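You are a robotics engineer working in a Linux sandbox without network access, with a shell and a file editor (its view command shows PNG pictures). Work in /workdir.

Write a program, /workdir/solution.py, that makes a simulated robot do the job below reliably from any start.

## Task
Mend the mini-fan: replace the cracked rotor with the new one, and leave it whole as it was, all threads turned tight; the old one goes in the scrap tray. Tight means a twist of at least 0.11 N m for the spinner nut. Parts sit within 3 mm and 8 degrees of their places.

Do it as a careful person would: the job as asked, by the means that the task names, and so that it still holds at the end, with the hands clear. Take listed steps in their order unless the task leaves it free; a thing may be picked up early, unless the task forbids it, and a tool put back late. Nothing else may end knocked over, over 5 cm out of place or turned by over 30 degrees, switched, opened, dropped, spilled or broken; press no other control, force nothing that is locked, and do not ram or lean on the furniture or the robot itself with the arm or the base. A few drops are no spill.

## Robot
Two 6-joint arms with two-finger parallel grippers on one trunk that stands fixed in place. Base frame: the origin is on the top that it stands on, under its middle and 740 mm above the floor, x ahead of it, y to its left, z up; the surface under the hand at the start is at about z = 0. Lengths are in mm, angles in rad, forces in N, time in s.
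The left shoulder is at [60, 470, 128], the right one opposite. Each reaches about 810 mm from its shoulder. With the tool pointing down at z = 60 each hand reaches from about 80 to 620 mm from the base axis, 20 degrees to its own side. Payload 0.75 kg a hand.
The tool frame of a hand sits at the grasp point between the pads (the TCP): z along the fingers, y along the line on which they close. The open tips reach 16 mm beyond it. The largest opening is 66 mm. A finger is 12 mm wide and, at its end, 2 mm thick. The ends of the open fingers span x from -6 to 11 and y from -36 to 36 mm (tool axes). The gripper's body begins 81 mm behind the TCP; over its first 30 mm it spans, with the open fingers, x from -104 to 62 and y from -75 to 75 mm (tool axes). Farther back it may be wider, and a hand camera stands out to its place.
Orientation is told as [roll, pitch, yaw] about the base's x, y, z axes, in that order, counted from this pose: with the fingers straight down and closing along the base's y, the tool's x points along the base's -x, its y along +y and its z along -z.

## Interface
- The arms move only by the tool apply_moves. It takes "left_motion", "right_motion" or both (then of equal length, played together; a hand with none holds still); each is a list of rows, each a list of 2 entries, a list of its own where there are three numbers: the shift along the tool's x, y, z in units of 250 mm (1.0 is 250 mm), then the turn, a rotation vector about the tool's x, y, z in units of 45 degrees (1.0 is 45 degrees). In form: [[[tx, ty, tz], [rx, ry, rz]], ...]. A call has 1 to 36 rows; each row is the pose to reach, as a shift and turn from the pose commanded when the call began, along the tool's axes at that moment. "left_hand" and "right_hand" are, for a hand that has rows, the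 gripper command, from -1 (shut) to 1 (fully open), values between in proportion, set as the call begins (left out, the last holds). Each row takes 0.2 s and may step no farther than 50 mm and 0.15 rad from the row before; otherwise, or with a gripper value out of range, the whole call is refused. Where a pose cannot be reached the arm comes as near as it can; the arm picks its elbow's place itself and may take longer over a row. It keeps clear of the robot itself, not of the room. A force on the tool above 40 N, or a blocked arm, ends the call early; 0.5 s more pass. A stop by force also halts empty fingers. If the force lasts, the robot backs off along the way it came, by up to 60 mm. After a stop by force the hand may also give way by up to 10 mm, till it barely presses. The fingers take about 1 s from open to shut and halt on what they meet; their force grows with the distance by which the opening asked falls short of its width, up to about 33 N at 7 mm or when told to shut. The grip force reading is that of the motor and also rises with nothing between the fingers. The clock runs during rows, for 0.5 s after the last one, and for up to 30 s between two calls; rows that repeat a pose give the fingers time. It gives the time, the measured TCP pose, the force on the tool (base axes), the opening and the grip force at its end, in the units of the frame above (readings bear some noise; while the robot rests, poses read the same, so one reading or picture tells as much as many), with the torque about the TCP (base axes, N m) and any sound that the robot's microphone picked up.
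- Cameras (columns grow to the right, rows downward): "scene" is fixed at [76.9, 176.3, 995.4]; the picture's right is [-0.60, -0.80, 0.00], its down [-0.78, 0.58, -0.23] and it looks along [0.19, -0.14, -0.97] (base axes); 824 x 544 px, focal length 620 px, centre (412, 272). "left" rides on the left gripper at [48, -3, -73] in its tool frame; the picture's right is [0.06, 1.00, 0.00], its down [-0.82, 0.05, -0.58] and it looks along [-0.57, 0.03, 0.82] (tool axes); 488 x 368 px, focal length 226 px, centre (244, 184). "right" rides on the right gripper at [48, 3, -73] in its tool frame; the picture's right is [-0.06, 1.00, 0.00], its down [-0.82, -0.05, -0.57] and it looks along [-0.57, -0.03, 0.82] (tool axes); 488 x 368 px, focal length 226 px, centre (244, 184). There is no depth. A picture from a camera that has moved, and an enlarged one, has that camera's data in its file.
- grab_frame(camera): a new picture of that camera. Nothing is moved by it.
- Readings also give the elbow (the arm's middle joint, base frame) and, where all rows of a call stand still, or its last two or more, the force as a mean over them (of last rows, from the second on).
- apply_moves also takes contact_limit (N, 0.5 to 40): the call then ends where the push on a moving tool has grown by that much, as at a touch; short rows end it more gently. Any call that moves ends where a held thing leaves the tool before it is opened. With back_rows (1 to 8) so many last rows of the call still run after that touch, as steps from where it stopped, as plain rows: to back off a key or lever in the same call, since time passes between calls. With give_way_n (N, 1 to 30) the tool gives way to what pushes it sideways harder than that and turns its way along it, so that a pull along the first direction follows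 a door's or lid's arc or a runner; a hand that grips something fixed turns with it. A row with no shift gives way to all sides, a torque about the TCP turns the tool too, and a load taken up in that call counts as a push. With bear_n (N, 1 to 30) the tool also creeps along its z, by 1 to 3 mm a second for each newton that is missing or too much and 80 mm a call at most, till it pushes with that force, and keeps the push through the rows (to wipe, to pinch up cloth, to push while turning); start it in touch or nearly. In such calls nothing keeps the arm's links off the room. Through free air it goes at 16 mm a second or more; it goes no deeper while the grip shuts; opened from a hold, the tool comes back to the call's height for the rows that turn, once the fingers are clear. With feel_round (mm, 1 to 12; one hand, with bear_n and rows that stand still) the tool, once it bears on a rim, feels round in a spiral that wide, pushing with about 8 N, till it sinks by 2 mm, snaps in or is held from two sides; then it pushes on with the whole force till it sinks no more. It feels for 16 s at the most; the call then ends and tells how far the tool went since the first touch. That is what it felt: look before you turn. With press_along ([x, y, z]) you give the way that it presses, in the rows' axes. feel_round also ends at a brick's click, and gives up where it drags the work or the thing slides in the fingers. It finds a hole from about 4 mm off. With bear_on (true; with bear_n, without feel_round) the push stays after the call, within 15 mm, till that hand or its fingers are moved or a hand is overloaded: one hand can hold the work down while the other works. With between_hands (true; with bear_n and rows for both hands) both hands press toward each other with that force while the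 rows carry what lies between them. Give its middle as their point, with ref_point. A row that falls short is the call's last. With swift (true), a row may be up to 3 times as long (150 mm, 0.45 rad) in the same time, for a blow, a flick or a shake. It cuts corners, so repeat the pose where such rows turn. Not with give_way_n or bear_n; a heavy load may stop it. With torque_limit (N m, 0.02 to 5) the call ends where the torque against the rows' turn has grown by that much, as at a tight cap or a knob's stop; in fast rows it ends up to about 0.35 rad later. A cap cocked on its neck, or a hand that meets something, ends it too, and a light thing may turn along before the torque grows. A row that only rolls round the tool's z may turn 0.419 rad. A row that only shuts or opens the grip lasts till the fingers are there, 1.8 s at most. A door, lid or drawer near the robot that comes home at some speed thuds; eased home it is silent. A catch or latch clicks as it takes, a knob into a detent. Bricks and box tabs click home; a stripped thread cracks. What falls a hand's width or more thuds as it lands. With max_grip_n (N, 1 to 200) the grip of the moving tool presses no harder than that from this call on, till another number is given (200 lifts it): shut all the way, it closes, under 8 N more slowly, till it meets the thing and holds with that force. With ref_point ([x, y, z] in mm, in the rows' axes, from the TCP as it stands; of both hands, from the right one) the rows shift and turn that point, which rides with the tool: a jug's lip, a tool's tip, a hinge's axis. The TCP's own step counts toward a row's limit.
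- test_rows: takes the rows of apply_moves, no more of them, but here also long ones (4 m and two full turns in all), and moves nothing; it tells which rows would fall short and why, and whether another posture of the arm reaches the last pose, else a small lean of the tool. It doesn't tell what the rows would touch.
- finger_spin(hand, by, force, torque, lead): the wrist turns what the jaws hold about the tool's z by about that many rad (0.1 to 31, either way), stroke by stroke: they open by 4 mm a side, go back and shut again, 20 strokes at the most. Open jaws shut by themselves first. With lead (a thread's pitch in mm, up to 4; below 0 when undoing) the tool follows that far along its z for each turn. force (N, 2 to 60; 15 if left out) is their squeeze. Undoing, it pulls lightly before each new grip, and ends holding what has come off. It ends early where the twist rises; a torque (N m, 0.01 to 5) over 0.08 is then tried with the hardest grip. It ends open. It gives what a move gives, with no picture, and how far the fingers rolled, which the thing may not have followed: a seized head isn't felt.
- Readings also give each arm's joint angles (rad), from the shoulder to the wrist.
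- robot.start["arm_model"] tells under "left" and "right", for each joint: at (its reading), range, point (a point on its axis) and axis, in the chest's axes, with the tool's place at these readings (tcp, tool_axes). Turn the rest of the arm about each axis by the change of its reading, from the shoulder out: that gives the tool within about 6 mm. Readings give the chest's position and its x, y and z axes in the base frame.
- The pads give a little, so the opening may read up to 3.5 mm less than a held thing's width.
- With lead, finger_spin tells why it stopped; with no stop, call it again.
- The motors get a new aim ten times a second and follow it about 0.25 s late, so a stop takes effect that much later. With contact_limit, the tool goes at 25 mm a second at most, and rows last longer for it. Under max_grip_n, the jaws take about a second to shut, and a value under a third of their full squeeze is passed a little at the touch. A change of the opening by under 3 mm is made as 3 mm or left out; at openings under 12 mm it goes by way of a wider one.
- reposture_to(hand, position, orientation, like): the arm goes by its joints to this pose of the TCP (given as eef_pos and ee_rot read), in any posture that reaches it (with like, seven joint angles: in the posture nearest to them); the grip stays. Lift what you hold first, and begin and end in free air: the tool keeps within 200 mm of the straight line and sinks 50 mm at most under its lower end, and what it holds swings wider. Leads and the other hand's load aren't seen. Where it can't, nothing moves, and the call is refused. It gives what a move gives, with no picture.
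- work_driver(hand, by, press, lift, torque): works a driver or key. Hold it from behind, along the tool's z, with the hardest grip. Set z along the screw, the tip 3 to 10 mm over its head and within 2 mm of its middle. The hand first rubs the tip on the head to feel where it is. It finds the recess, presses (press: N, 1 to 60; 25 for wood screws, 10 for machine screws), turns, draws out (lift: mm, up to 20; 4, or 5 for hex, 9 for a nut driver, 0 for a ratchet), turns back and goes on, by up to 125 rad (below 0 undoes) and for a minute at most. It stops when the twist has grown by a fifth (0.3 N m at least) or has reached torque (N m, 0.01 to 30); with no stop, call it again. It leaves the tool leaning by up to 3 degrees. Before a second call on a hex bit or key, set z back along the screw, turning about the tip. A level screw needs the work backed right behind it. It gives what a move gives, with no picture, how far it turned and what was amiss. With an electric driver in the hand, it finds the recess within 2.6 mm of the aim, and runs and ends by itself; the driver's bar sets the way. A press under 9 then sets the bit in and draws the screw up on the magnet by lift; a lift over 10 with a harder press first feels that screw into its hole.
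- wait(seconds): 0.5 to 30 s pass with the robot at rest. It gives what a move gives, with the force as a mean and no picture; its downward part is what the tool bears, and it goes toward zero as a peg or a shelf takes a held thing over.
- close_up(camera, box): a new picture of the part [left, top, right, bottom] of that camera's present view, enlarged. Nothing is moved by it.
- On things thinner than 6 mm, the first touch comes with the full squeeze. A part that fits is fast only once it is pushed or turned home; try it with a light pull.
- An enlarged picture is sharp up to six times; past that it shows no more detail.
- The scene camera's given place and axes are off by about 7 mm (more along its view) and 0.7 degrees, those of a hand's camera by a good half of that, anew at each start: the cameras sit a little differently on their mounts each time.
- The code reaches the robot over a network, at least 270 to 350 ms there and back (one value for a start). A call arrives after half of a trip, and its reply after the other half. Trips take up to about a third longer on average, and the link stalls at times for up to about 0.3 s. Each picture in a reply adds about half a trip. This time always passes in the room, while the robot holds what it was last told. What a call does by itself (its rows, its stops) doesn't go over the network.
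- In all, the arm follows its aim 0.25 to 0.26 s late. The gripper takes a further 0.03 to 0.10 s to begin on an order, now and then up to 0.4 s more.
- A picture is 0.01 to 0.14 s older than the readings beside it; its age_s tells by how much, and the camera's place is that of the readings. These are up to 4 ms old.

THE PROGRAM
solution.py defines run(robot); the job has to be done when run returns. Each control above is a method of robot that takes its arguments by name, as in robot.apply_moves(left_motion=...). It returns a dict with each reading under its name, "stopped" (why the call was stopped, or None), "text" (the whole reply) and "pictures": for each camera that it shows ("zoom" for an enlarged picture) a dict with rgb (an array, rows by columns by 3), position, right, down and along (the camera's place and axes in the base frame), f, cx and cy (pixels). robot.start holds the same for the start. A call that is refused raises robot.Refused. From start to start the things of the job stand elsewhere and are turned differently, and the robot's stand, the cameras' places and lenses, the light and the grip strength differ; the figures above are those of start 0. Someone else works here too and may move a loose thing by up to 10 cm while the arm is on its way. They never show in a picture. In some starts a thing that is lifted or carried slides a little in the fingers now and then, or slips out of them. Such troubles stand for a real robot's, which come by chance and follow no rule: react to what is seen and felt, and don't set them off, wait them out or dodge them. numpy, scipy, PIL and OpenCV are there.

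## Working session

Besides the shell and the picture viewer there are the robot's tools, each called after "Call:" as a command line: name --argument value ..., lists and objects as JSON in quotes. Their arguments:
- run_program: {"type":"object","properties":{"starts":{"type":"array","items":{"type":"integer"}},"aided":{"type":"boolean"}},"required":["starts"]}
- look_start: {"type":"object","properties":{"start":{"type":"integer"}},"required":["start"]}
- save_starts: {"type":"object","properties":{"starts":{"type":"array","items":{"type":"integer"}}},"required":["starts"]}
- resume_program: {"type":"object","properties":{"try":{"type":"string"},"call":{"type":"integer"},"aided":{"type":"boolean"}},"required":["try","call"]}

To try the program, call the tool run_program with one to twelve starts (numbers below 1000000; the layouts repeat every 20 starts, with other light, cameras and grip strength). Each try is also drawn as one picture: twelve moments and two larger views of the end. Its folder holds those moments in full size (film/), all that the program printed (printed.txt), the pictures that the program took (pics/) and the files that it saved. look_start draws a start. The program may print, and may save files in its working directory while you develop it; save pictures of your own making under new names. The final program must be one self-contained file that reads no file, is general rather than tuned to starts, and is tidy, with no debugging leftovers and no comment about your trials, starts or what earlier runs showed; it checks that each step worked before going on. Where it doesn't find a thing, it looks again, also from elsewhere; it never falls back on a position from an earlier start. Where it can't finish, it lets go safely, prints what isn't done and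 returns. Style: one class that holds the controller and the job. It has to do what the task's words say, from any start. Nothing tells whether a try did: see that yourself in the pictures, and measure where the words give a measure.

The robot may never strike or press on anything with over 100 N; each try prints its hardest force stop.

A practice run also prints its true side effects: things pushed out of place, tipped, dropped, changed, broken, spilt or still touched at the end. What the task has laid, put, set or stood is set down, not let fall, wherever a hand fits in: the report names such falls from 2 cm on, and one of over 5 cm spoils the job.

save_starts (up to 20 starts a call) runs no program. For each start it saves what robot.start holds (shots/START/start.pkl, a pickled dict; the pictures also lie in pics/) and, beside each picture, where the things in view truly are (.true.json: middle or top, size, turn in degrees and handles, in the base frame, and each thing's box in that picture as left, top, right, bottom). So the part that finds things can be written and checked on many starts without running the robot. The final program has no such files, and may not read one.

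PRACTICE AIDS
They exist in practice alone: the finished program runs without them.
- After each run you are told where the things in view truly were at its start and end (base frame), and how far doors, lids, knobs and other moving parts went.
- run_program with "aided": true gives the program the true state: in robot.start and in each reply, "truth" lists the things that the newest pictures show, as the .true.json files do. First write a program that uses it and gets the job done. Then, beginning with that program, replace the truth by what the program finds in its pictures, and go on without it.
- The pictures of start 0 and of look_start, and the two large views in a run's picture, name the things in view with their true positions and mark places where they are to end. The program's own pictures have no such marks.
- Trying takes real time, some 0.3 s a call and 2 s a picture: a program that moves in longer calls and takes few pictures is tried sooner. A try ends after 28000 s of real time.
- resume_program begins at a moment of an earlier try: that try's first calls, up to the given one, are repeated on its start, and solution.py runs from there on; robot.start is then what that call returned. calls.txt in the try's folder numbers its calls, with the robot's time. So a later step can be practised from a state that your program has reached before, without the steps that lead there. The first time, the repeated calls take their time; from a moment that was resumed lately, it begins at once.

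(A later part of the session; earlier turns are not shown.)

View /tmp/m0.png

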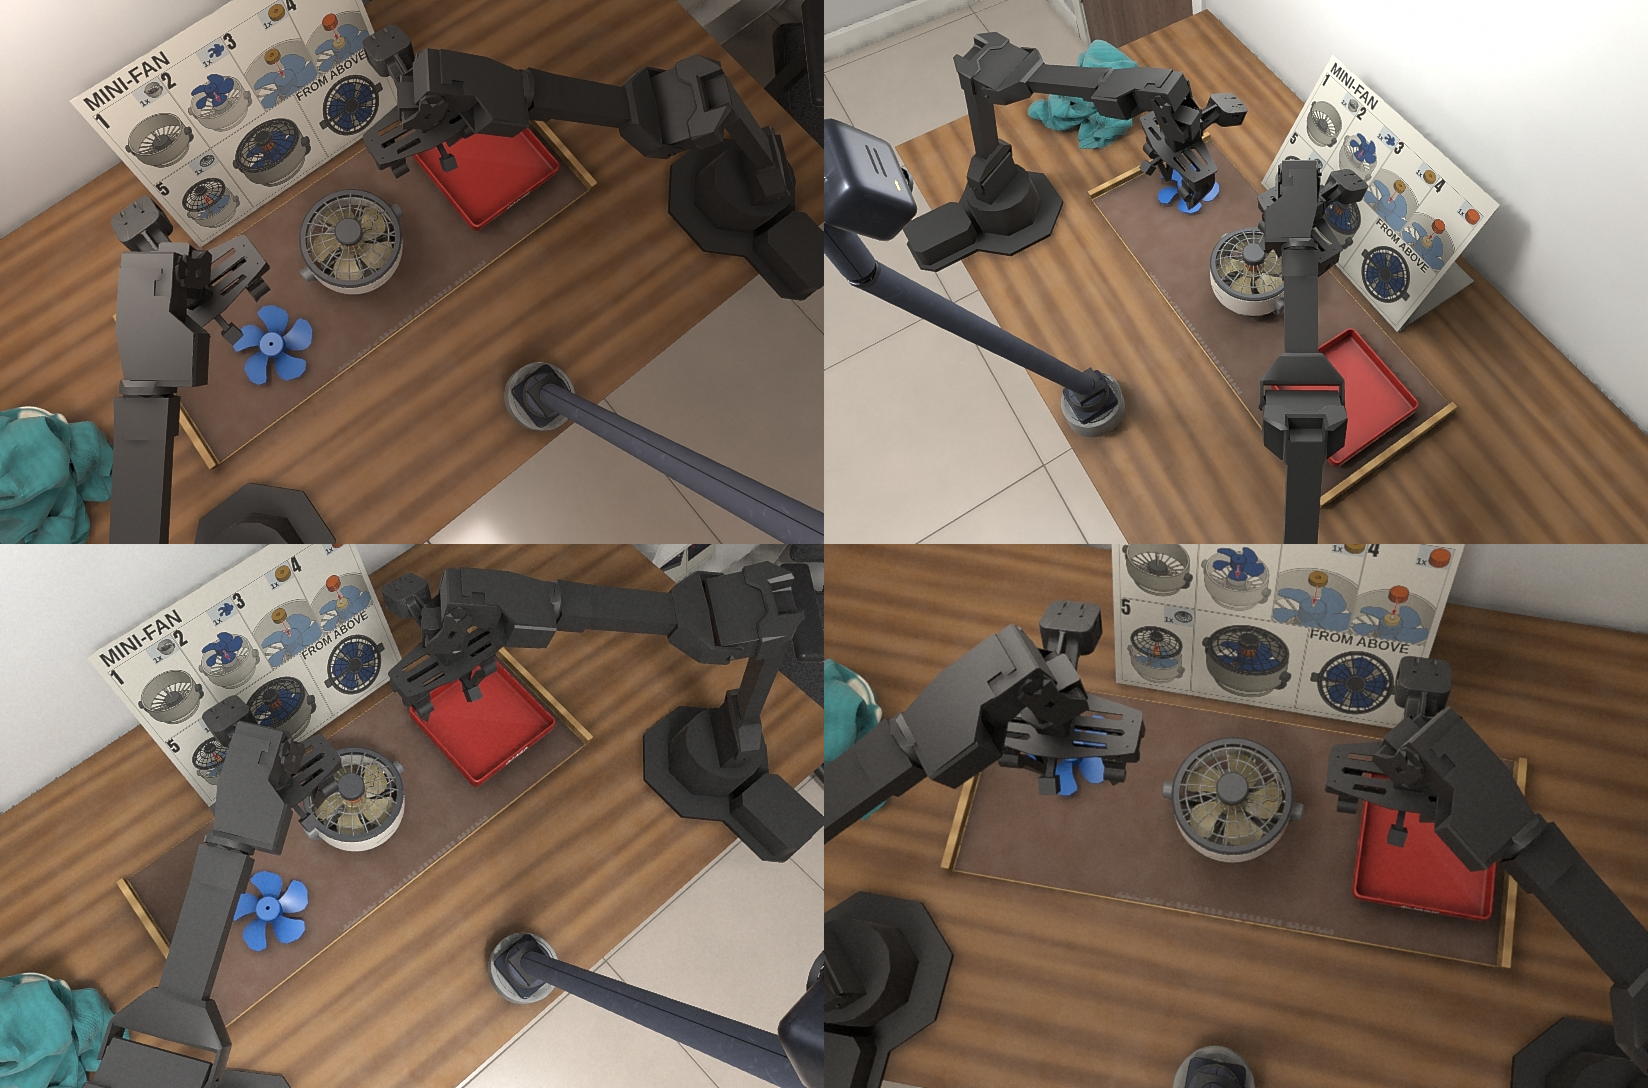

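View /tmp/m16.png

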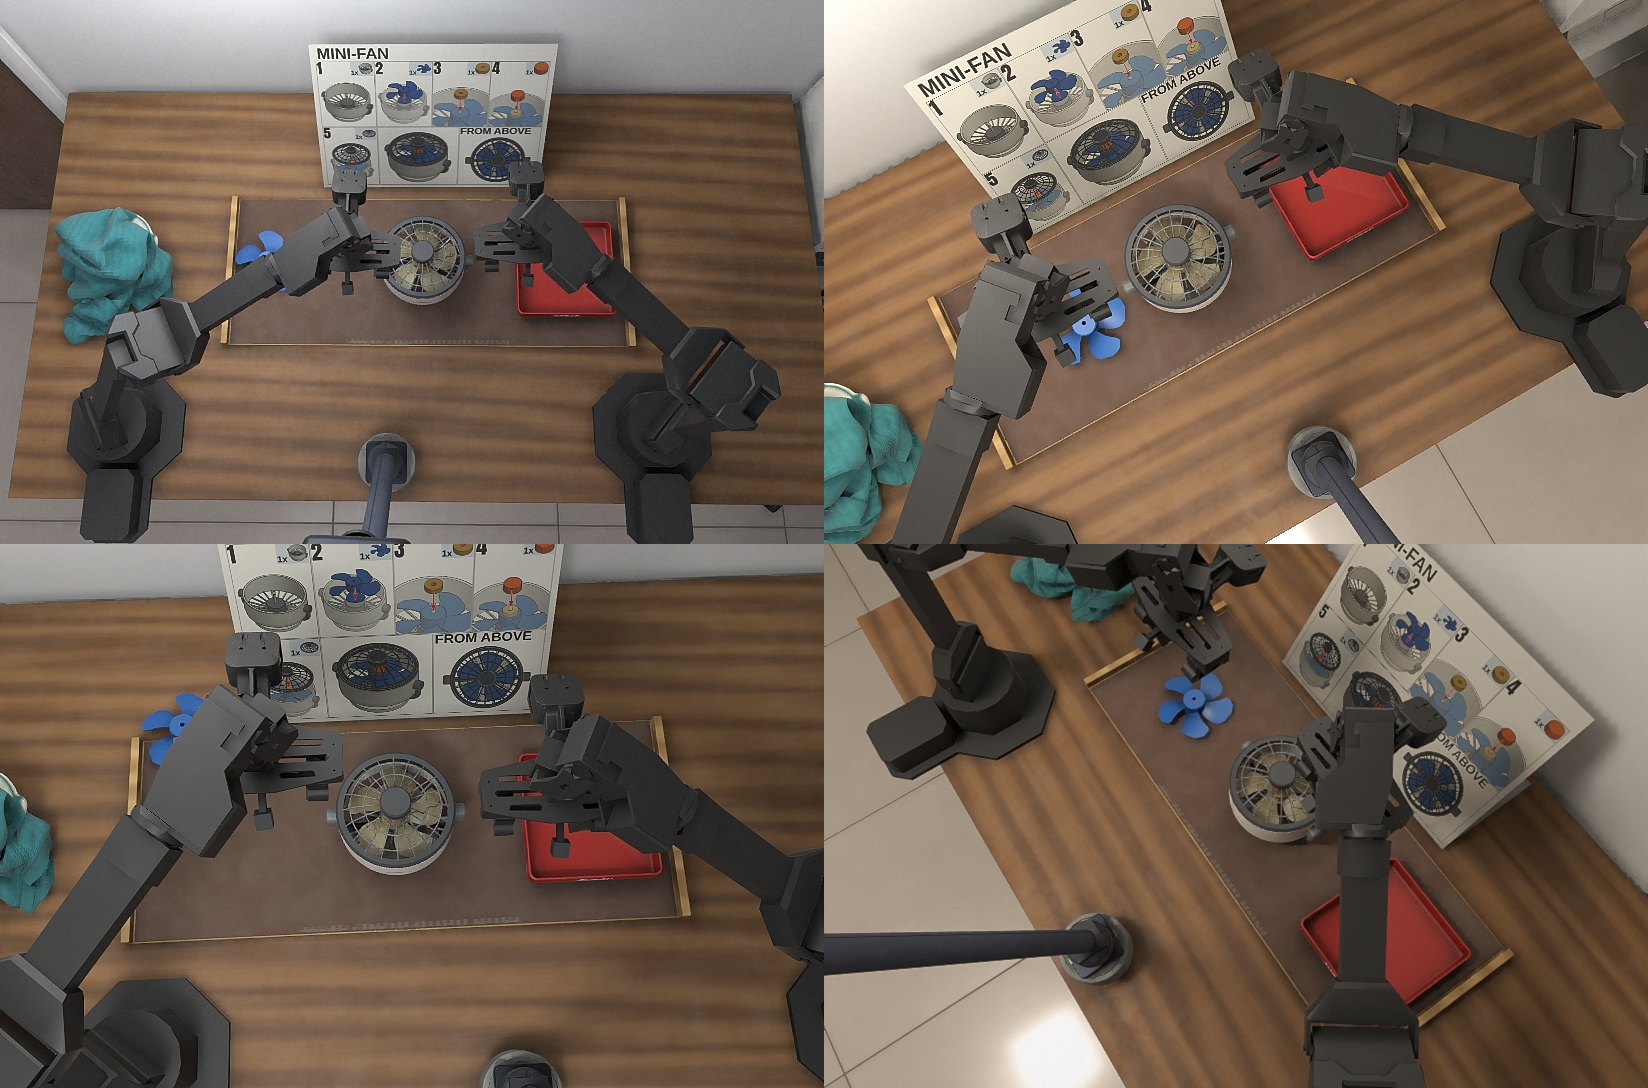

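View /tmp/m8.png

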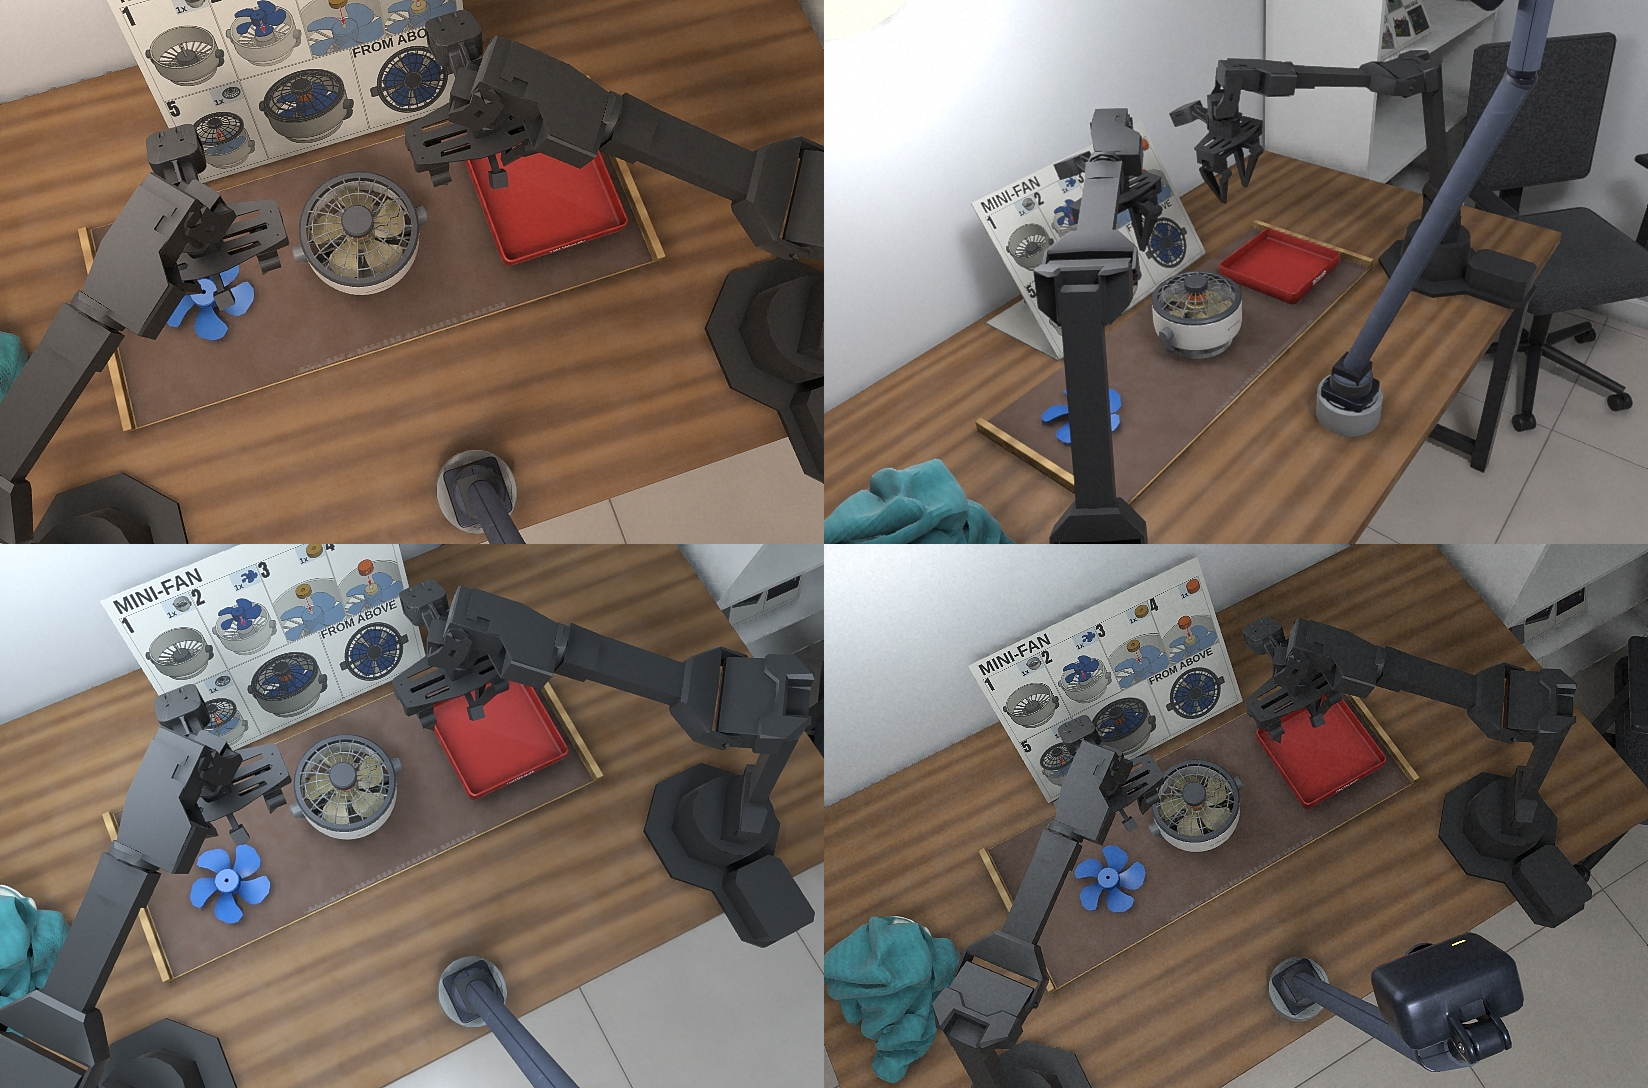

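```bash
cd /workdir; grep -o '"name": "new rotor[^}]*}' shots/18/pics/000_scene.true.json; cat > solution.py <<'E'
import numpy as np
from PIL import Image
def run(robot):
    for n,b in dict(a=[300,40,560,200],b=[370,205,480,315],c=[315,55,435,135],d=[430,55,550,135],e=[315,120,435,200],f=[430,120,550,200]).items():
        r=robot.close_up(camera='scene',box=b)
        p=r['pictures']['zoom']
        print(n,{k:(v.shape if k=='rgb' else v) for k,v in p.items()}, r['t'] if 't' in r else None)
        Image.fromarray(p['rgb']).save(f'z_{n}.png')
    print(r['text'])
    print([k for k in r])
    r=robot.apply_moves(left_motion=[[[0,0,-0.1],[0,0,0]]])
    print(r['text']); print(list(r['pictures']))
    r=robot.wait(seconds=0.5)
    print(r['text']); print(list(r['pictures']))
    r=robot.test_rows(left_motion=[[[0,0,-0.1],[0,0,0]],[[0,0,-3],[0,0,0]]])
    print(r)
    r=robot.grab_frame(camera='left')
    print(r['text'],list(r))
    print(dir(robot))
E
```

```text
"name": "new rotor", "centre": [511.0, 439.0, 18.0], "size": [126.0, 121.0, 24.0], "yaw": -16.0, "tilt": 9, "foot_top_z": [-6.0, 43.0], "box": [142, 149, 205, 222]}
```

Call:
run_program --starts '[16]'

```text
start 16: the program ran to its end; ended at 7 s after 10 calls; force stops 0; side effects: none; picture: runs/002_start16/film.png
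truly, at the start (base frame, mm): new rotor middle [363.0, 233.0, 20.0], turned 60.0 degrees; brass collar middle [355.0, -60.0, 92.0], turned -90.0 degrees; spinner nut middle [355.0, -60.0, 104.0], turned -90.0 degrees; fan guard middle [355.0, -60.0, 110.0], turned -90.0 degrees; cracked rotor middle [358.0, -60.0, 76.0], turned -90.0 degrees; scrap tray top [355.0, -325.0, 12.0], turned -90.0 degrees; mini-fan middle [355.0, -60.0, 57.0], turned -90.0 degrees; brown project board middle [355.0, -70.0, 11.0], turned -90.0 degrees; scrap tray middle [355.0, -325.0, 22.0], turned -90.0 degrees; leaflet middle [622.0, -76.0, 133.0], turned -90.0 degrees
truly, at the end (base frame, mm): new rotor middle [363.0, 233.0, 20.0], turned 60.0 degrees; brass collar middle [355.0, -60.0, 92.0], turned -90.0 degrees; spinner nut middle [355.0, -60.0, 104.0], turned -90.0 degrees; fan guard middle [355.0, -60.0, 110.0], turned -90.0 degrees; cracked rotor middle [358.0, -60.0, 76.0], turned -90.0 degrees; scrap tray top [355.0, -325.0, 12.0], turned -90.0 degrees; mini-fan middle [355.0, -60.0, 57.0], turned -90.0 degrees; scrap tray middle [355.0, -325.0, 22.0], turned -90.0 degrees; brown project board middle [355.0, -70.0, 11.0], turned -90.0 degrees; leaflet middle [622.0, -76.0, 133.0], turned -90.0 degrees
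 an f, cx and cy of its own
['stopped', 'text', '6.80 times; it has an f, cx and cy of its own', 'pictures']
t: 5.2
left_eef_pos: [285.1, 54.4, 299.6]
left_ee_rot: [0.005, 0.003, 0.0]
left_ft_force: [-3.3, 5.3, -3.3]
left_moment: [-0.06, -0.02, -0.01]
left_finger_gap: 66.0
left_grasp_force: 0.0
left_joint angles: [1.073, 0.6, 0.0, 0.419, 0.002, 2.129, 1.075]
left_elbow: [164.0, 278.0, 342.1]
right_eef_pos: [286.6, -207.6, 282.3]
right_ee_rot: [-0.009, 0.007, 0.002]
right_ft_force: [-0.6, -1.0, -0.5]
right_moment: [0.04, -0.05, 0.0]
right_finger_gap: 66.0
right_grasp_force: 0.0
right_joint angles: [0.859, -0.019, 0.0, 1.412, 0.0, 1.761, 0.855]
right_elbow: [95.1, -429.1, 429.0]
left joints allow a turn about the tool's z of: [4.014, -1.92]
chest position: [-0.1, -0.0, 127.9]
chest axes: [[1.0, 0.0, 0.0], [0.0, 1.0, 0.0], [0.0, 0.0, 1.0]]
[]
t: 6.5
left_eef_pos: [285.2, 54.1, 300.1]
left_ee_rot: [0.005, 0.003, 0.0]
left_ft_force: [-2.5, 5.9, -4.1]
left_mean force: [-3.16, 6.36, -4.23]
left_moment: [-0.14, -0.07, 0.02]
left_finger_gap: 66.0
left_grasp_force: 0.1
left_joint angles: [1.073, 0.607, 0.0, 0.405, 0.002, 2.136, 1.075]
left_elbow: [164.9, 276.9, 341.1]
right_eef_pos: [286.6, -207.6, 282.3]
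right_ee_rot: [-0.009, 0.007, 0.002]
right_ft_force: [0.3, -1.1, 0.0]
right_mean force: [-0.33, -0.54, -0.87]
right_moment: [0.09, -0.05, 0.02]
right_finger_gap: 66.0
right_grasp_force: 0.1
right_joint angles: [0.859, -0.019, 0.0, 1.412, 0.0, 1.761, 0.855]
right_elbow: [95.1, -429.1, 429.0]
chest position: [-0.1, -0.0, 127.9]
chest axes: [[1.0, 0.0, 0.0], [0.0, 1.0, 0.0], [0.0, 0.0, 1.0]]
[]
{'stopped': None, 'text': 'left hand would fall short: row 1, 2 (row 1: joint 5 at its end (1 is at the shoulder); short by 18.0 mm and 0.0 rad; no clear posture reaches the last pose from here)', 'left hand would fall short': 'row 1, 2 (row 1: joint 5 at its end (1 is at the shoulder); short by 18.0 mm and 0.0 rad; no clear posture reaches the last pose from here)', 'pictures': {}}
taken ['stopped', 'text', 'taken', 'pictures']
['Refused', '__class__', '__delattr__', '__dict__', '__dir__', '__doc__', '__eq__', '__firstlineno__', '__format__', '__ge__', '__getattr__', '__getattribute__', '__getstate__', '__gt__', '__hash__', '__init__', '__init_subclass__', '__le__', '__lt__', '__module__', '__ne__', '__new__', '__reduce__', '__reduce_ex__', '__repr__', '__setattr__', '__sizeof__', '__static_attributes__', '__str__', '__subclasshook__', '__weakref__', '_answer', '_n', 'start']
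```

```bash
cd /workdir; ls -R runs/002_start16 | head -60; cat runs/002_start16/printed.txt | head -8; cat runs/002_start16/calls.txt; cat runs/002_start16/pics/*zoom*.json | head -c 1500
```

```text
runs/002_start16:
calls.txt
film
film.png
pics
printed.txt
solution.py
z_a.png
z_b.png
z_c.png
z_d.png
z_e.png
z_f.png

runs/002_start16/film:
00_0s.png
01_0s.png
02_0s.png
03_5s.png
04_5s.png
05_5s.png
06_5s.png
07_5s.png
08_5s.png
09_7s.png
10_7s.png
11_7s.png

runs/002_start16/pics:
000_left.json
000_left.png
000_right.json
000_right.png
000_scene.json
000_scene.png
001_zoom.json
001_zoom.png
002_zoom.json
002_zoom.png
003_zoom.json
003_zoom.png
004_zoom.json
004_zoom.png
005_zoom.json
005_zoom.png
006_zoom.json
006_zoom.png
011_left.json
011_left.png
a {'position': array([ -30.4,  -54.4, 1374.4]), 'right': array([ 0.0102, -0.9999,  0.    ]), 'down': array([-0.9597, -0.0098, -0.2808]), 'along': array([ 0.2808,  0.0029, -0.9598]), 'f': 2368.4, 'cx': 355.0, 'cy': 753.7, 'age_s': 0.133, 'rgb': (544, 824, 3)} None
b {'position': array([ -30.4,  -54.4, 1374.4]), 'right': array([ 0.0102, -0.9999,  0.    ]), 'down': array([-0.9597, -0.0098, -0.2808]), 'along': array([ 0.2808,  0.0029, -0.9598]), 'f': 3695.8, 'cx': 347.7, 'cy': 331.3, 'age_s': 0.124, 'rgb': (544, 824, 3)} None
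c {'position': array([ -30.4,  -54.4, 1374.4]), 'right': array([ 0.0102, -0.9999,  0.    ]), 'down': array([-0.9597, -0.0098, -0.2808]), 'along': array([ 0.2808,  0.0029, -0.9598]), 'f': 5081.7, 'cx': 663.6, 'cy': 1475.6, 'age_s': 0.116, 'rgb': (544, 824, 3)} None
d {'position': array([ -30.4,  -54.4, 1374.4]), 'right': array([ 0.0102, -0.9999,  0.    ]), 'down': array([-0.9597, -0.0098, -0.2808]), 'along': array([ 0.2808,  0.0029, -0.9598]), 'f': 5081.7, 'cx': -118.4, 'cy': 1475.6, 'age_s': 0.117, 'rgb': (544, 824, 3)} None
e {'position': array([ -30.4,  -54.4, 1374.4]), 'right': array([ 0.0102, -0.9999,  0.    ]), 'down': array([-0.9597, -0.0098, -0.2808]), 'along': array([ 0.2808,  0.0029, -0.9598]), 'f': 5081.7, 'cx': 663.6, 'cy': 1033.6, 'age_s': 0.122, 'rgb': (544, 824, 3)} None
f {'position': array([ -30.4,  -54.4, 1374.4]), 'right': array([ 0.0102, -0.9999,  0.    ]), 'down': array([-0.9597, -0.0098, -0.2808]), 'along': array([ 0.2808,  0.0029, -0.9598]), 'f': 5081.7, 'cx': -118.4, 'cy': 1033.6, 'age_s': 0.134, 'rgb': (544, 824, 3)} None
6.80 times; it has an f, cx and cy of its own
['stopped', 'text', '6.80 times; it has an f, cx and cy of its own', 'pictures']
1 0.2 s close_up
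2 0.9 s close_up
3 1.6 s close_up
4 2.3 s close_up
5 3.1 s close_up
6 3.8 s close_up
7 5.2 s apply_moves
8 6.5 s wait
9 6.8 s test_rows
10 7.1 s grab_frame
{"position": [-30.4, -54.4, 1374.4], "right": [0.0102, -0.9999, 0.0], "down": [-0.9597, -0.0098, -0.2808], "along": [0.2808, 0.0029, -0.9598], "f": 2368.4, "cx": 355.0, "cy": 753.7, "age_s": 0.133}{"position": [-30.4, -54.4, 1374.4], "right": [0.0102, -0.9999, 0.0], "down": [-0.9597, -0.0098, -0.2808], "along": [0.2808, 0.0029, -0.9598], "f": 3695.8, "cx": 347.7, "cy": 331.3, "age_s": 0.124}{"position": [-30.4, -54.4, 1374.4], "right": [0.0102, -0.9999, 0.0], "down": [-0.9597, -0.0098, -0.2808], "along": [0.2808, 0.0029, -0.9598], "f": 5081.7, "cx": 663.6, "cy": 1475.6, "age_s": 0.116}{"position": [-30.4, -54.4, 1374.4], "right": [0.0102, -0.9999, 0.0], "down": [-0.9597, -0.0098, -0.2808], "along": [0.2808, 0.0029, -0.9598], "f": 5081.7, "cx": -118.4, "cy": 1475.6, "age_s": 0.117}{"position": [-30.4, -54.4, 1374.4], "right": [0.0102, -0.9999, 0.0], "down": [-0.9597, -0.0098, -0.2808], "along": [0.2808, 0.0029, -0.9598], "f": 5081.7, "cx": 663.6, "cy": 1033.6, "age_s": 0.122}{"position": [-30.4, -54.4, 1374.4], "right": [0.0102, -0.9999, 0.0], "down": [-0.9597, -0.0098, -0.2808], "along": [0.2808, 0.0029, -0.9598], "f": 5081.7, "cx": -118.4, "cy": 1033.6, "age_s": 0.134}
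```

View /workdir/runs/002_start16/z_a.png

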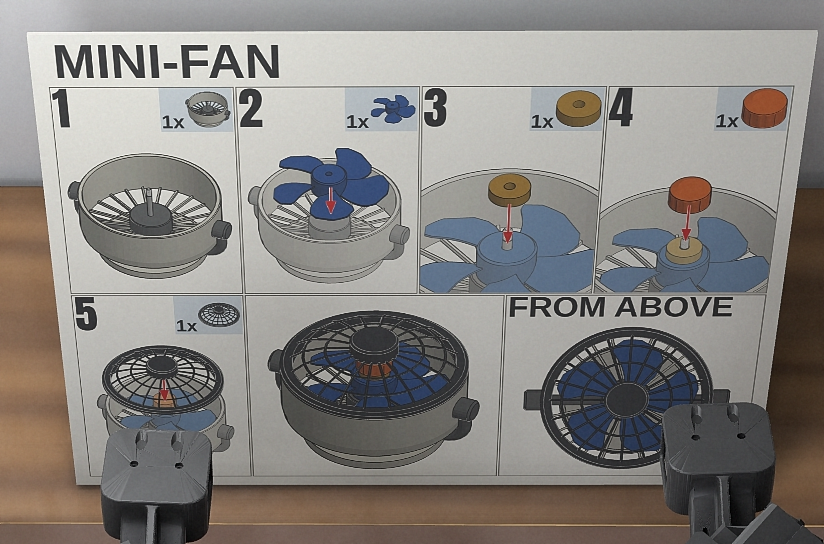

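View /workdir/runs/002_start16/z_b.png

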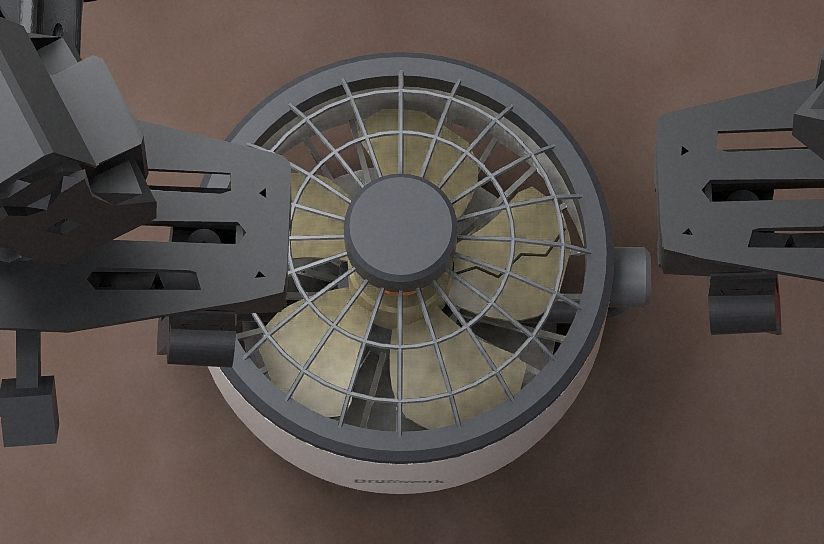

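View /workdir/runs/002_start16/z_d.png

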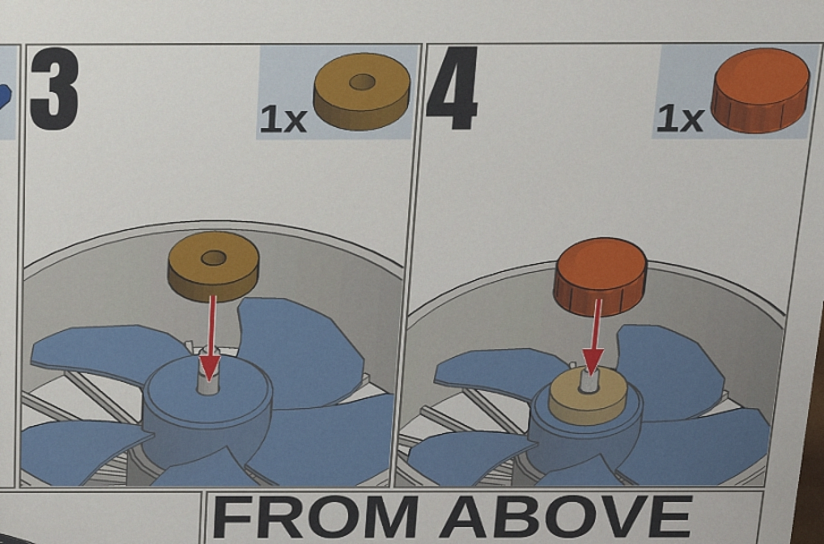

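View /workdir/runs/002_start16/z_c.png

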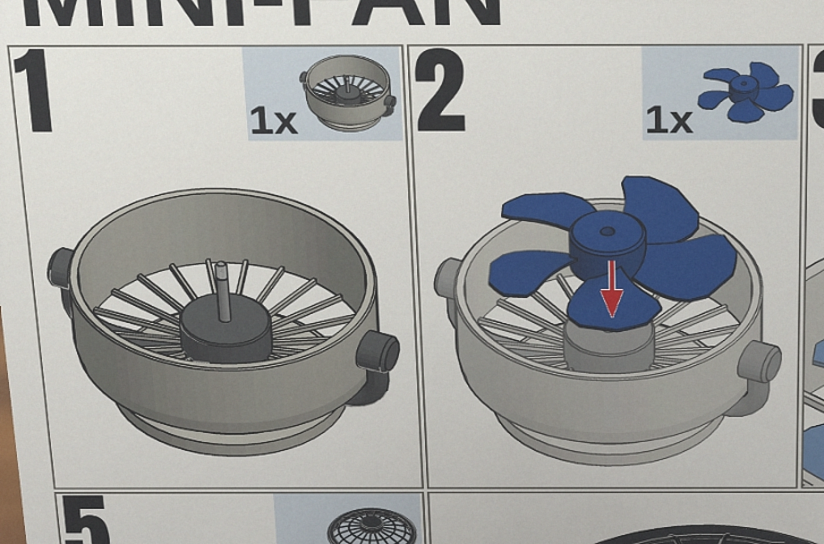

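```bash
mkdir -p /workdir/dev; cd /workdir; cat > dev/base.py <<'E'
import numpy as np, pickle, cv2
from scipy.spatial.transform import Rotation as Rot
R0=np.diag([-1.,1.,-1.])
def rpy(a): return Rot.from_euler('xyz',a).as_matrix()@R0
class Dev:
    def __init__(s,robot):
        s.r=robot; s.last=robot.start; s.log=[]; s.n=0
        s.cmd={h:s.pose(h) for h in('left','right')} if 'left_eef_pos' in s.last else None
    def pose(s,h): return np.array(s.last[h+'_eef_pos'],float), rpy(s.last[h+'_ee_rot'])
    def call(s,name,tag='',show=None,**k):
        r=getattr(s.r,name)(**k)
        if 'left_eef_pos' in r: s.last=r
        s.log.append((name,tag,k,{a:b for a,b in r.items() if a!='pictures'}))
        if show: s.show(show,tag)
        return r
    def show(s,h,tag=''):
        r=s.last
        std=('t','text','pictures','truth','chest position','chest axes','stopped')
        extra={k:v for k,v in r.items() if k not in std and not k.startswith(('left_','right_')) and 'joints allow' not in k}
        print(f"{tag:14s} t={r['t']} p={r[h+'_eef_pos']} d={np.round(np.array(r[h+'_eef_pos'])-s.cmd[h][0],1)} r={r[h+'_ee_rot']} F={r[h+'_ft_force']} M={r[h+'_moment']} gap={r[h+'_finger_gap']} g={r[h+'_grasp_force']}",r['stopped'] or '',extra or '')
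    def rows(s,h,p,R,step=30,turn=0.12,hold=0):
        p0,Rc=s.cmd[h]
        d=Rc.T@(np.asarray(p,float)-p0); w=Rot.from_matrix(Rc.T@R).as_rotvec()
        n=int(max(1,np.ceil(np.linalg.norm(d)/step),np.ceil(np.linalg.norm(w)/turn)))
        rows=[[(d*i/n/250).tolist(),(w*i/n/(np.pi/4)).tolist()] for i in range(1,n+1)]
        return rows+[rows[-1]]*hold
    def go(s,h,p=None,R=None,step=30,hold=0,tag='go',grip=None,**k):
        if p is None: p=s.cmd[h][0]
        if R is None: R=s.cmd[h][1]
        k[h+'_motion']=s.rows(h,p,R,step,hold=hold)
        if grip is not None: k[h+'_hand']=grip
        r=s.call('apply_moves',tag,**k)
        s.cmd[h]=(np.asarray(p,float),R)
        s.show(h,tag)
        if r['stopped']: s.cmd[h]=s.pose(h)
        return r
    def by(s,h,d,**k): return s.go(h,s.cmd[h][0]+np.asarray(d,float),**k)
    def pic(s,cam,tag,box=None):
        r=s.r.close_up(camera=cam,box=[int(b) for b in box]) if box is not None else s.r.grab_frame(camera=cam)
        p=r['pictures']['zoom' if box is not None else cam]
        q=dict(p); q['state']={a:b for a,b in s.last.items() if a!='pictures'}; q['truth']=r.get('truth'); q['cam']=cam
        pickle.dump(q,open(f'p_{tag}.pkl','wb'))
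        cv2.imwrite(f'p_{tag}.png',p['rgb'][...,::-1])
        return p
    def truth(s,name,r=None):
        t=(r or s.last)['truth']; t=t['things'] if isinstance(t,dict) else t
        for x in t:
            if x['name']==name and 'centre' in x: return x
    def save(s): pickle.dump(s.log,open('log.pkl','wb'))
E
cat > dev/e1.py <<'E'
def run(robot):
    D=Dev(robot); h='left'
    print(str(robot.start['truth'])[:300])
    fan=np.array(D.truth('mini-fan')['centre'])
    D.go('right',[300,-330,260],R0)
    D.go(h,[fan[0],fan[1],200],R0)
    for i in range(3): D.call('wait','wait',show=h,seconds=0.5)
    D.pic(h,'a'); D.pic(h,'az',[122,20,366,204])
    D.go(h,[fan[0],fan[1],165],R0)
    D.pic(h,'b'); D.pic(h,'bz',[122,20,366,204]); D.pic(h,'bf',[0,0,488,368])
    D.pic('scene','s')
    for ax in range(3):
        for st in (1,1,1,1,-1,-1,-1,-1,-1):
            d=np.zeros(3); d[ax]=st
            D.by(h,d,tag=f'step{ax} {st}')
    D.go(h,grip=-1,hold=5); D.pic(h,'c'); D.pic(h,'cz',[184,120,304,210])
    D.save()
E
cat dev/base.py dev/e1.py > solution.py
```

```text
(no output)
```

Call:
run_program --starts '[3]' --aided true

```text
start 3: the program ran to its end; ended at 45 s after 42 calls; force stops 0; side effects: none; picture: runs/003_start3/film.png
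truly, at the start (base frame, mm): new rotor middle [399.0, 274.0, 20.0], turned 93.0 degrees; brass collar middle [355.0, 40.0, 92.0], turned -90.0 degrees; spinner nut middle [355.0, 40.0, 104.0], turned -90.0 degrees; fan guard middle [355.0, 40.0, 110.0], turned -90.0 degrees; cracked rotor middle [358.0, 40.0, 76.0], turned -90.0 degrees; scrap tray top [355.0, -225.0, 12.0], turned -90.0 degrees; scrap tray middle [355.0, -225.0, 22.0], turned -90.0 degrees; mini-fan middle [355.0, 40.0, 57.0], turned -90.0 degrees; brown project board middle [355.0, 30.0, 11.0], turned -90.0 degrees; leaflet middle [615.0, 30.0, 133.0], turned -90.0 degrees
truly, at the end (base frame, mm): new rotor middle [399.0, 274.0, 20.0], turned 93.0 degrees; fan guard middle [355.0, 40.0, 110.0], turned -90.0 degrees; cracked rotor middle [358.0, 40.0, 76.0], turned -90.0 degrees; scrap tray top [355.0, -225.0, 12.0], turned -90.0 degrees; mini-fan middle [355.0, 40.0, 57.0], turned -90.0 degrees; brown project board middle [355.0, 30.0, 11.0], turned -90.0 degrees; leaflet middle [615.0, 30.0, 133.0], turned -90.0 degrees; scrap tray middle [355.0, -225.0, 22.0], turned -90.0 degrees
2] gap=65.9 g=0.0  
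step1 1        t=25.2 p=[354.9, 40.7, 149.7] d=[  0.9  -2.3 -15.3] r=[0.026, 0.019, 0.0] F=[4.4, -7.2, 2.5] M=[0.07, 0.03, 0.0] gap=65.9 g=0.1  
step1 1        t=26.2 p=[354.8, 40.9, 149.6] d=[  0.8  -3.1 -15.4] r=[0.026, 0.019, 0.0] F=[4.2, -6.8, 1.4] M=[0.08, 0.07, -0.03] gap=65.9 g=0.2  
step1 -1       t=27.2 p=[354.8, 41.0, 149.8] d=[  0.8  -2.  -15.2] r=[0.026, 0.019, 0.0] F=[4.4, -6.7, 1.7] M=[0.05, 0.06, -0.01] gap=65.9 g=0.1  
step1 -1       t=28.3 p=[354.8, 41.0, 150.0] d=[  0.8  -1.  -15. ] r=[0.026, 0.018, 0.0] F=[1.0, -1.7, -0.1] M=[0.03, 0.05, 0.01] gap=65.9 g=0.1  
step1 -1       t=29.3 p=[354.8, 40.8, 151.3] d=[  0.8  -0.2 -13.7] r=[0.023, 0.016, 0.0] F=[-2.2, 1.7, -1.9] M=[-0.08, -0.06, -0.02] gap=65.9 g=0.1  
step1 -1       t=30.4 p=[354.9, 40.1, 153.6] d=[  0.9   0.1 -11.4] r=[0.021, 0.014, 0.0] F=[-1.7, 2.2, -2.7] M=[-0.07, -0.04, -0.02] gap=65.9 g=0.2  
step1 -1       t=31.4 p=[354.6, 39.8, 154.0] d=[  0.6   0.8 -11. ] r=[0.019, 0.014, 0.0] F=[-0.7, 2.1, -1.3] M=[-0.07, -0.07, -0.03] gap=65.9 g=0.2  
step2 1        t=32.5 p=[354.9, 39.1, 157.1] d=[ 0.9  0.1 -8.9] r=[0.016, 0.011, 0.0] F=[-1.9, 3.1, -3.0] M=[-0.11, -0.05, 0.03] gap=65.9 g=0.0  
step2 1        t=33.5 p=[354.8, 39.2, 157.9] d=[ 0.8  0.2 -9.1] r=[0.016, 0.011, 0.0] F=[-2.4, 3.3, -2.3] M=[-0.09, -0.06, 0.0] gap=65.9 g=0.0  
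step2 1        t=34.5 p=[355.2, 38.5, 161.4] d=[ 1.2 -0.5 -6.6] r=[0.012, 0.009, 0.0] F=[-2.6, 2.6, -2.3] M=[-0.1, -0.04, -0.03] gap=65.9 g=0.1  
step2 1        t=35.6 p=[355.0, 38.6, 162.2] d=[ 1.  -0.4 -6.8] r=[0.012, 0.009, 0.0] F=[-3.2, 3.8, -2.0] M=[-0.07, -0.02, -0.01] gap=65.9 g=0.1  
step2 -1       t=36.6 p=[354.9, 38.5, 163.0] d=[ 0.9 -0.5 -5. ] r=[0.01, 0.007, 0.0] F=[0.9, -0.6, 0.2] M=[0.04, 0.04, 0.03] gap=65.9 g=0.0  
step2 -1       t=37.7 p=[355.5, 38.0, 162.8] d=[ 1.5 -1.  -4.2] r=[0.009, 0.005, 0.0] F=[1.2, -3.1, 2.9] M=[0.08, 0.07, 0.01] gap=65.9 g=0.1  
step2 -1       t=38.7 p=[355.2, 38.2, 160.1] d=[ 1.2 -0.8 -5.9] r=[0.01, 0.007, 0.0] F=[2.4, -3.7, 1.7] M=[0.06, 0.07, -0.02] gap=65.9 g=0.1  
step2 -1       t=39.7 p=[355.3, 38.3, 159.5] d=[ 1.3 -0.7 -5.5] r=[0.01, 0.007, 0.0] F=[3.4, -5.4, 2.2] M=[0.09, 0.07, -0.03] gap=65.9 g=0.1  
step2 -1       t=40.8 p=[355.2, 38.2, 157.9] d=[ 1.2 -0.8 -6.1] r=[0.012, 0.009, 0.0] F=[4.2, -3.6, 1.6] M=[0.03, 0.05, 0.0] gap=65.9 g=0.1  
go             t=43.6 p=[355.0, 37.8, 154.7] d=[ 1.  -1.2 -9.3] r=[0.012, 0.005, -0.002] F=[3.1, -4.4, 0.7] M=[0.06, 0.08, -0.01] gap=0.0 g=25.9
```

```bash
cd /workdir; cut -c1-150 runs/003_start3/printed.txt | head -22; cd runs/003_start3; python3 -c "
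from PIL import Image
W=Image.new('RGB',(976,736))
for i,n in enumerate(['a','b','az','c']): 
    im=Image.open(f'p_{n}.png'); print(im.size); W.paste(im.resize((488,368)),((i%2)*488,(i//2)*368))
W.save('/tmp/v.png')"
```

```text
[{'name': 'new rotor', 'centre': [399.0, 274.0, 20.0], 'size': [126.0, 121.0, 24.0], 'yaw': 93.0, 'tilt': 0, 'foot_top_z': [8.0, 32.0]}, {'name': 'bra
go             t=2.1 p=[302.2, -326.6, 257.8] d=[ 2.2  3.4 -2.2] r=[0.005, 0.002, -0.002] F=[2.7, 2.1, 1.0] M=[0.05, -0.09, 0.0] gap=65.9 g=0.0  
go             t=4.2 p=[354.9, 42.6, 202.6] d=[-0.1  2.6  2.6] r=[-0.002, 0.0, 0.0] F=[-3.7, 6.6, -2.5] M=[-0.09, -0.01, -0.02] gap=65.9 g=0.0  
wait           t=5.5 p=[355.7, 41.2, 202.3] d=[0.7 1.2 2.3] r=[-0.004, -0.002, 0.0] F=[-4.2, 6.4, -3.2] M=[-0.11, -0.07, -0.03] gap=65.9 g=0.0  
wait           t=6.8 p=[355.7, 41.1, 202.4] d=[0.7 1.1 2.4] r=[-0.004, -0.002, -0.002] F=[-3.8, 6.3, -2.3] M=[-0.09, -0.04, -0.01] gap=65.9 g=0.1  
wait           t=8.1 p=[355.7, 41.0, 202.4] d=[0.7 1.  2.4] r=[-0.004, -0.002, -0.002] F=[-3.3, 5.7, -3.3] M=[-0.08, -0.01, -0.03] gap=65.9 g=0.1  
go             t=10.4 p=[356.5, 39.8, 154.0] d=[  1.5  -0.2 -11. ] r=[0.021, 0.016, 0.0] F=[4.8, -7.1, 1.9] M=[0.09, 0.04, 0.0] gap=65.9 g=0.1  
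step0 1        t=13.5 p=[355.6, 39.7, 153.2] d=[ -0.4  -0.3 -11.8] r=[0.021, 0.016, 0.0] F=[-0.3, 0.5, -0.8] M=[0.0, 0.03, 0.0] gap=65.9 g=0.0  
step0 1        t=14.6 p=[355.9, 39.4, 154.1] d=[ -1.1  -0.6 -10.9] r=[0.019, 0.014, 0.0] F=[-3.1, 2.2, -1.8] M=[-0.11, -0.02, 0.04] gap=65.9 g=0.0  
step0 1        t=15.8 p=[356.8, 39.5, 154.8] d=[ -1.2  -0.5 -10.2] r=[0.017, 0.012, 0.002] F=[-2.2, 1.6, -2.5] M=[-0.06, -0.02, 0.01] gap=65.9 g=0.0  
step0 1        t=16.9 p=[357.4, 38.8, 157.9] d=[-1.6 -1.2 -7.1] r=[0.012, 0.009, 0.002] F=[-3.1, 3.8, -2.3] M=[-0.08, -0.05, 0.01] gap=65.9 g=0.0  
step0 -1       t=17.9 p=[357.5, 38.8, 158.2] d=[-0.5 -1.2 -6.8] r=[0.012, 0.009, 0.002] F=[-3.1, 2.9, -1.8] M=[-0.09, -0.04, 0.04] gap=65.9 g=0.0  
step0 -1       t=18.9 p=[357.4, 38.8, 158.5] d=[ 0.4 -1.2 -6.5] r=[0.012, 0.009, 0.002] F=[0.5, -0.7, -0.3] M=[0.0, -0.02, 0.01] gap=65.9 g=0.0  
step0 -1       t=20.0 p=[357.5, 38.8, 158.5] d=[ 1.5 -1.2 -6.5] r=[0.012, 0.009, 0.002] F=[1.1, -2.4, 0.6] M=[0.04, -0.01, 0.0] gap=65.9 g=0.1  
step0 -1       t=21.0 p=[357.3, 38.9, 158.3] d=[ 2.3 -1.1 -6.7] r=[0.012, 0.009, 0.002] F=[3.1, -4.4, 1.6] M=[0.08, 0.08, -0.03] gap=65.9 g=0.0  
step0 -1       t=22.1 p=[356.7, 39.1, 156.6] d=[ 2.7 -0.9 -8.4] r=[0.015, 0.01, 0.0] F=[3.7, -5.5, 2.1] M=[0.11, 0.05, -0.01] gap=65.9 g=0.0  
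step1 1        t=23.1 p=[355.9, 39.4, 154.7] d=[  1.9  -1.6 -10.3] r=[0.019, 0.012, 0.0] F=[4.3, -5.1, 2.1] M=[0.1, 0.07, -0.01] gap=65.9 g=0.1  
step1 1        t=24.1 p=[355.2, 40.4, 151.1] d=[  1.2  -1.6 -13.9] r=[0.024, 0.017, 0.0] F=[4.8, -6.4, 2.5] M=[0.09, 0.05, -0.02] gap=65.9 g=0.0  
step1 1        t=25.2 p=[354.9, 40.7, 149.7] d=[  0.9  -2.3 -15.3] r=[0.026, 0.019, 0.0] F=[4.4, -7.2, 2.5] M=[0.07, 0.03, 0.0] gap=65.9 g=0.1  
step1 1        t=26.2 p=[354.8, 40.9, 149.6] d=[  0.8  -3.1 -15.4] r=[0.026, 0.019, 0.0] F=[4.2, -6.8, 1.4] M=[0.08, 0.07, -0.03] gap=65.9 g=0.2  
step1 -1       t=27.2 p=[354.8, 41.0, 149.8] d=[  0.8  -2.  -15.2] r=[0.026, 0.019, 0.0] F=[4.4, -6.7, 1.7] M=[0.05, 0.06, -0.01] gap=65.9 g=0.1  
step1 -1       t=28.3 p=[354.8, 41.0, 150.0] d=[  0.8  -1.  -15. ] r=[0.026, 0.018, 0.0] F=[1.0, -1.7, -0.1] M=[0.03, 0.05, 0.01] gap=65.9 g=0.1  
(488, 368)
(488, 368)
(488, 368)
(488, 368)
```

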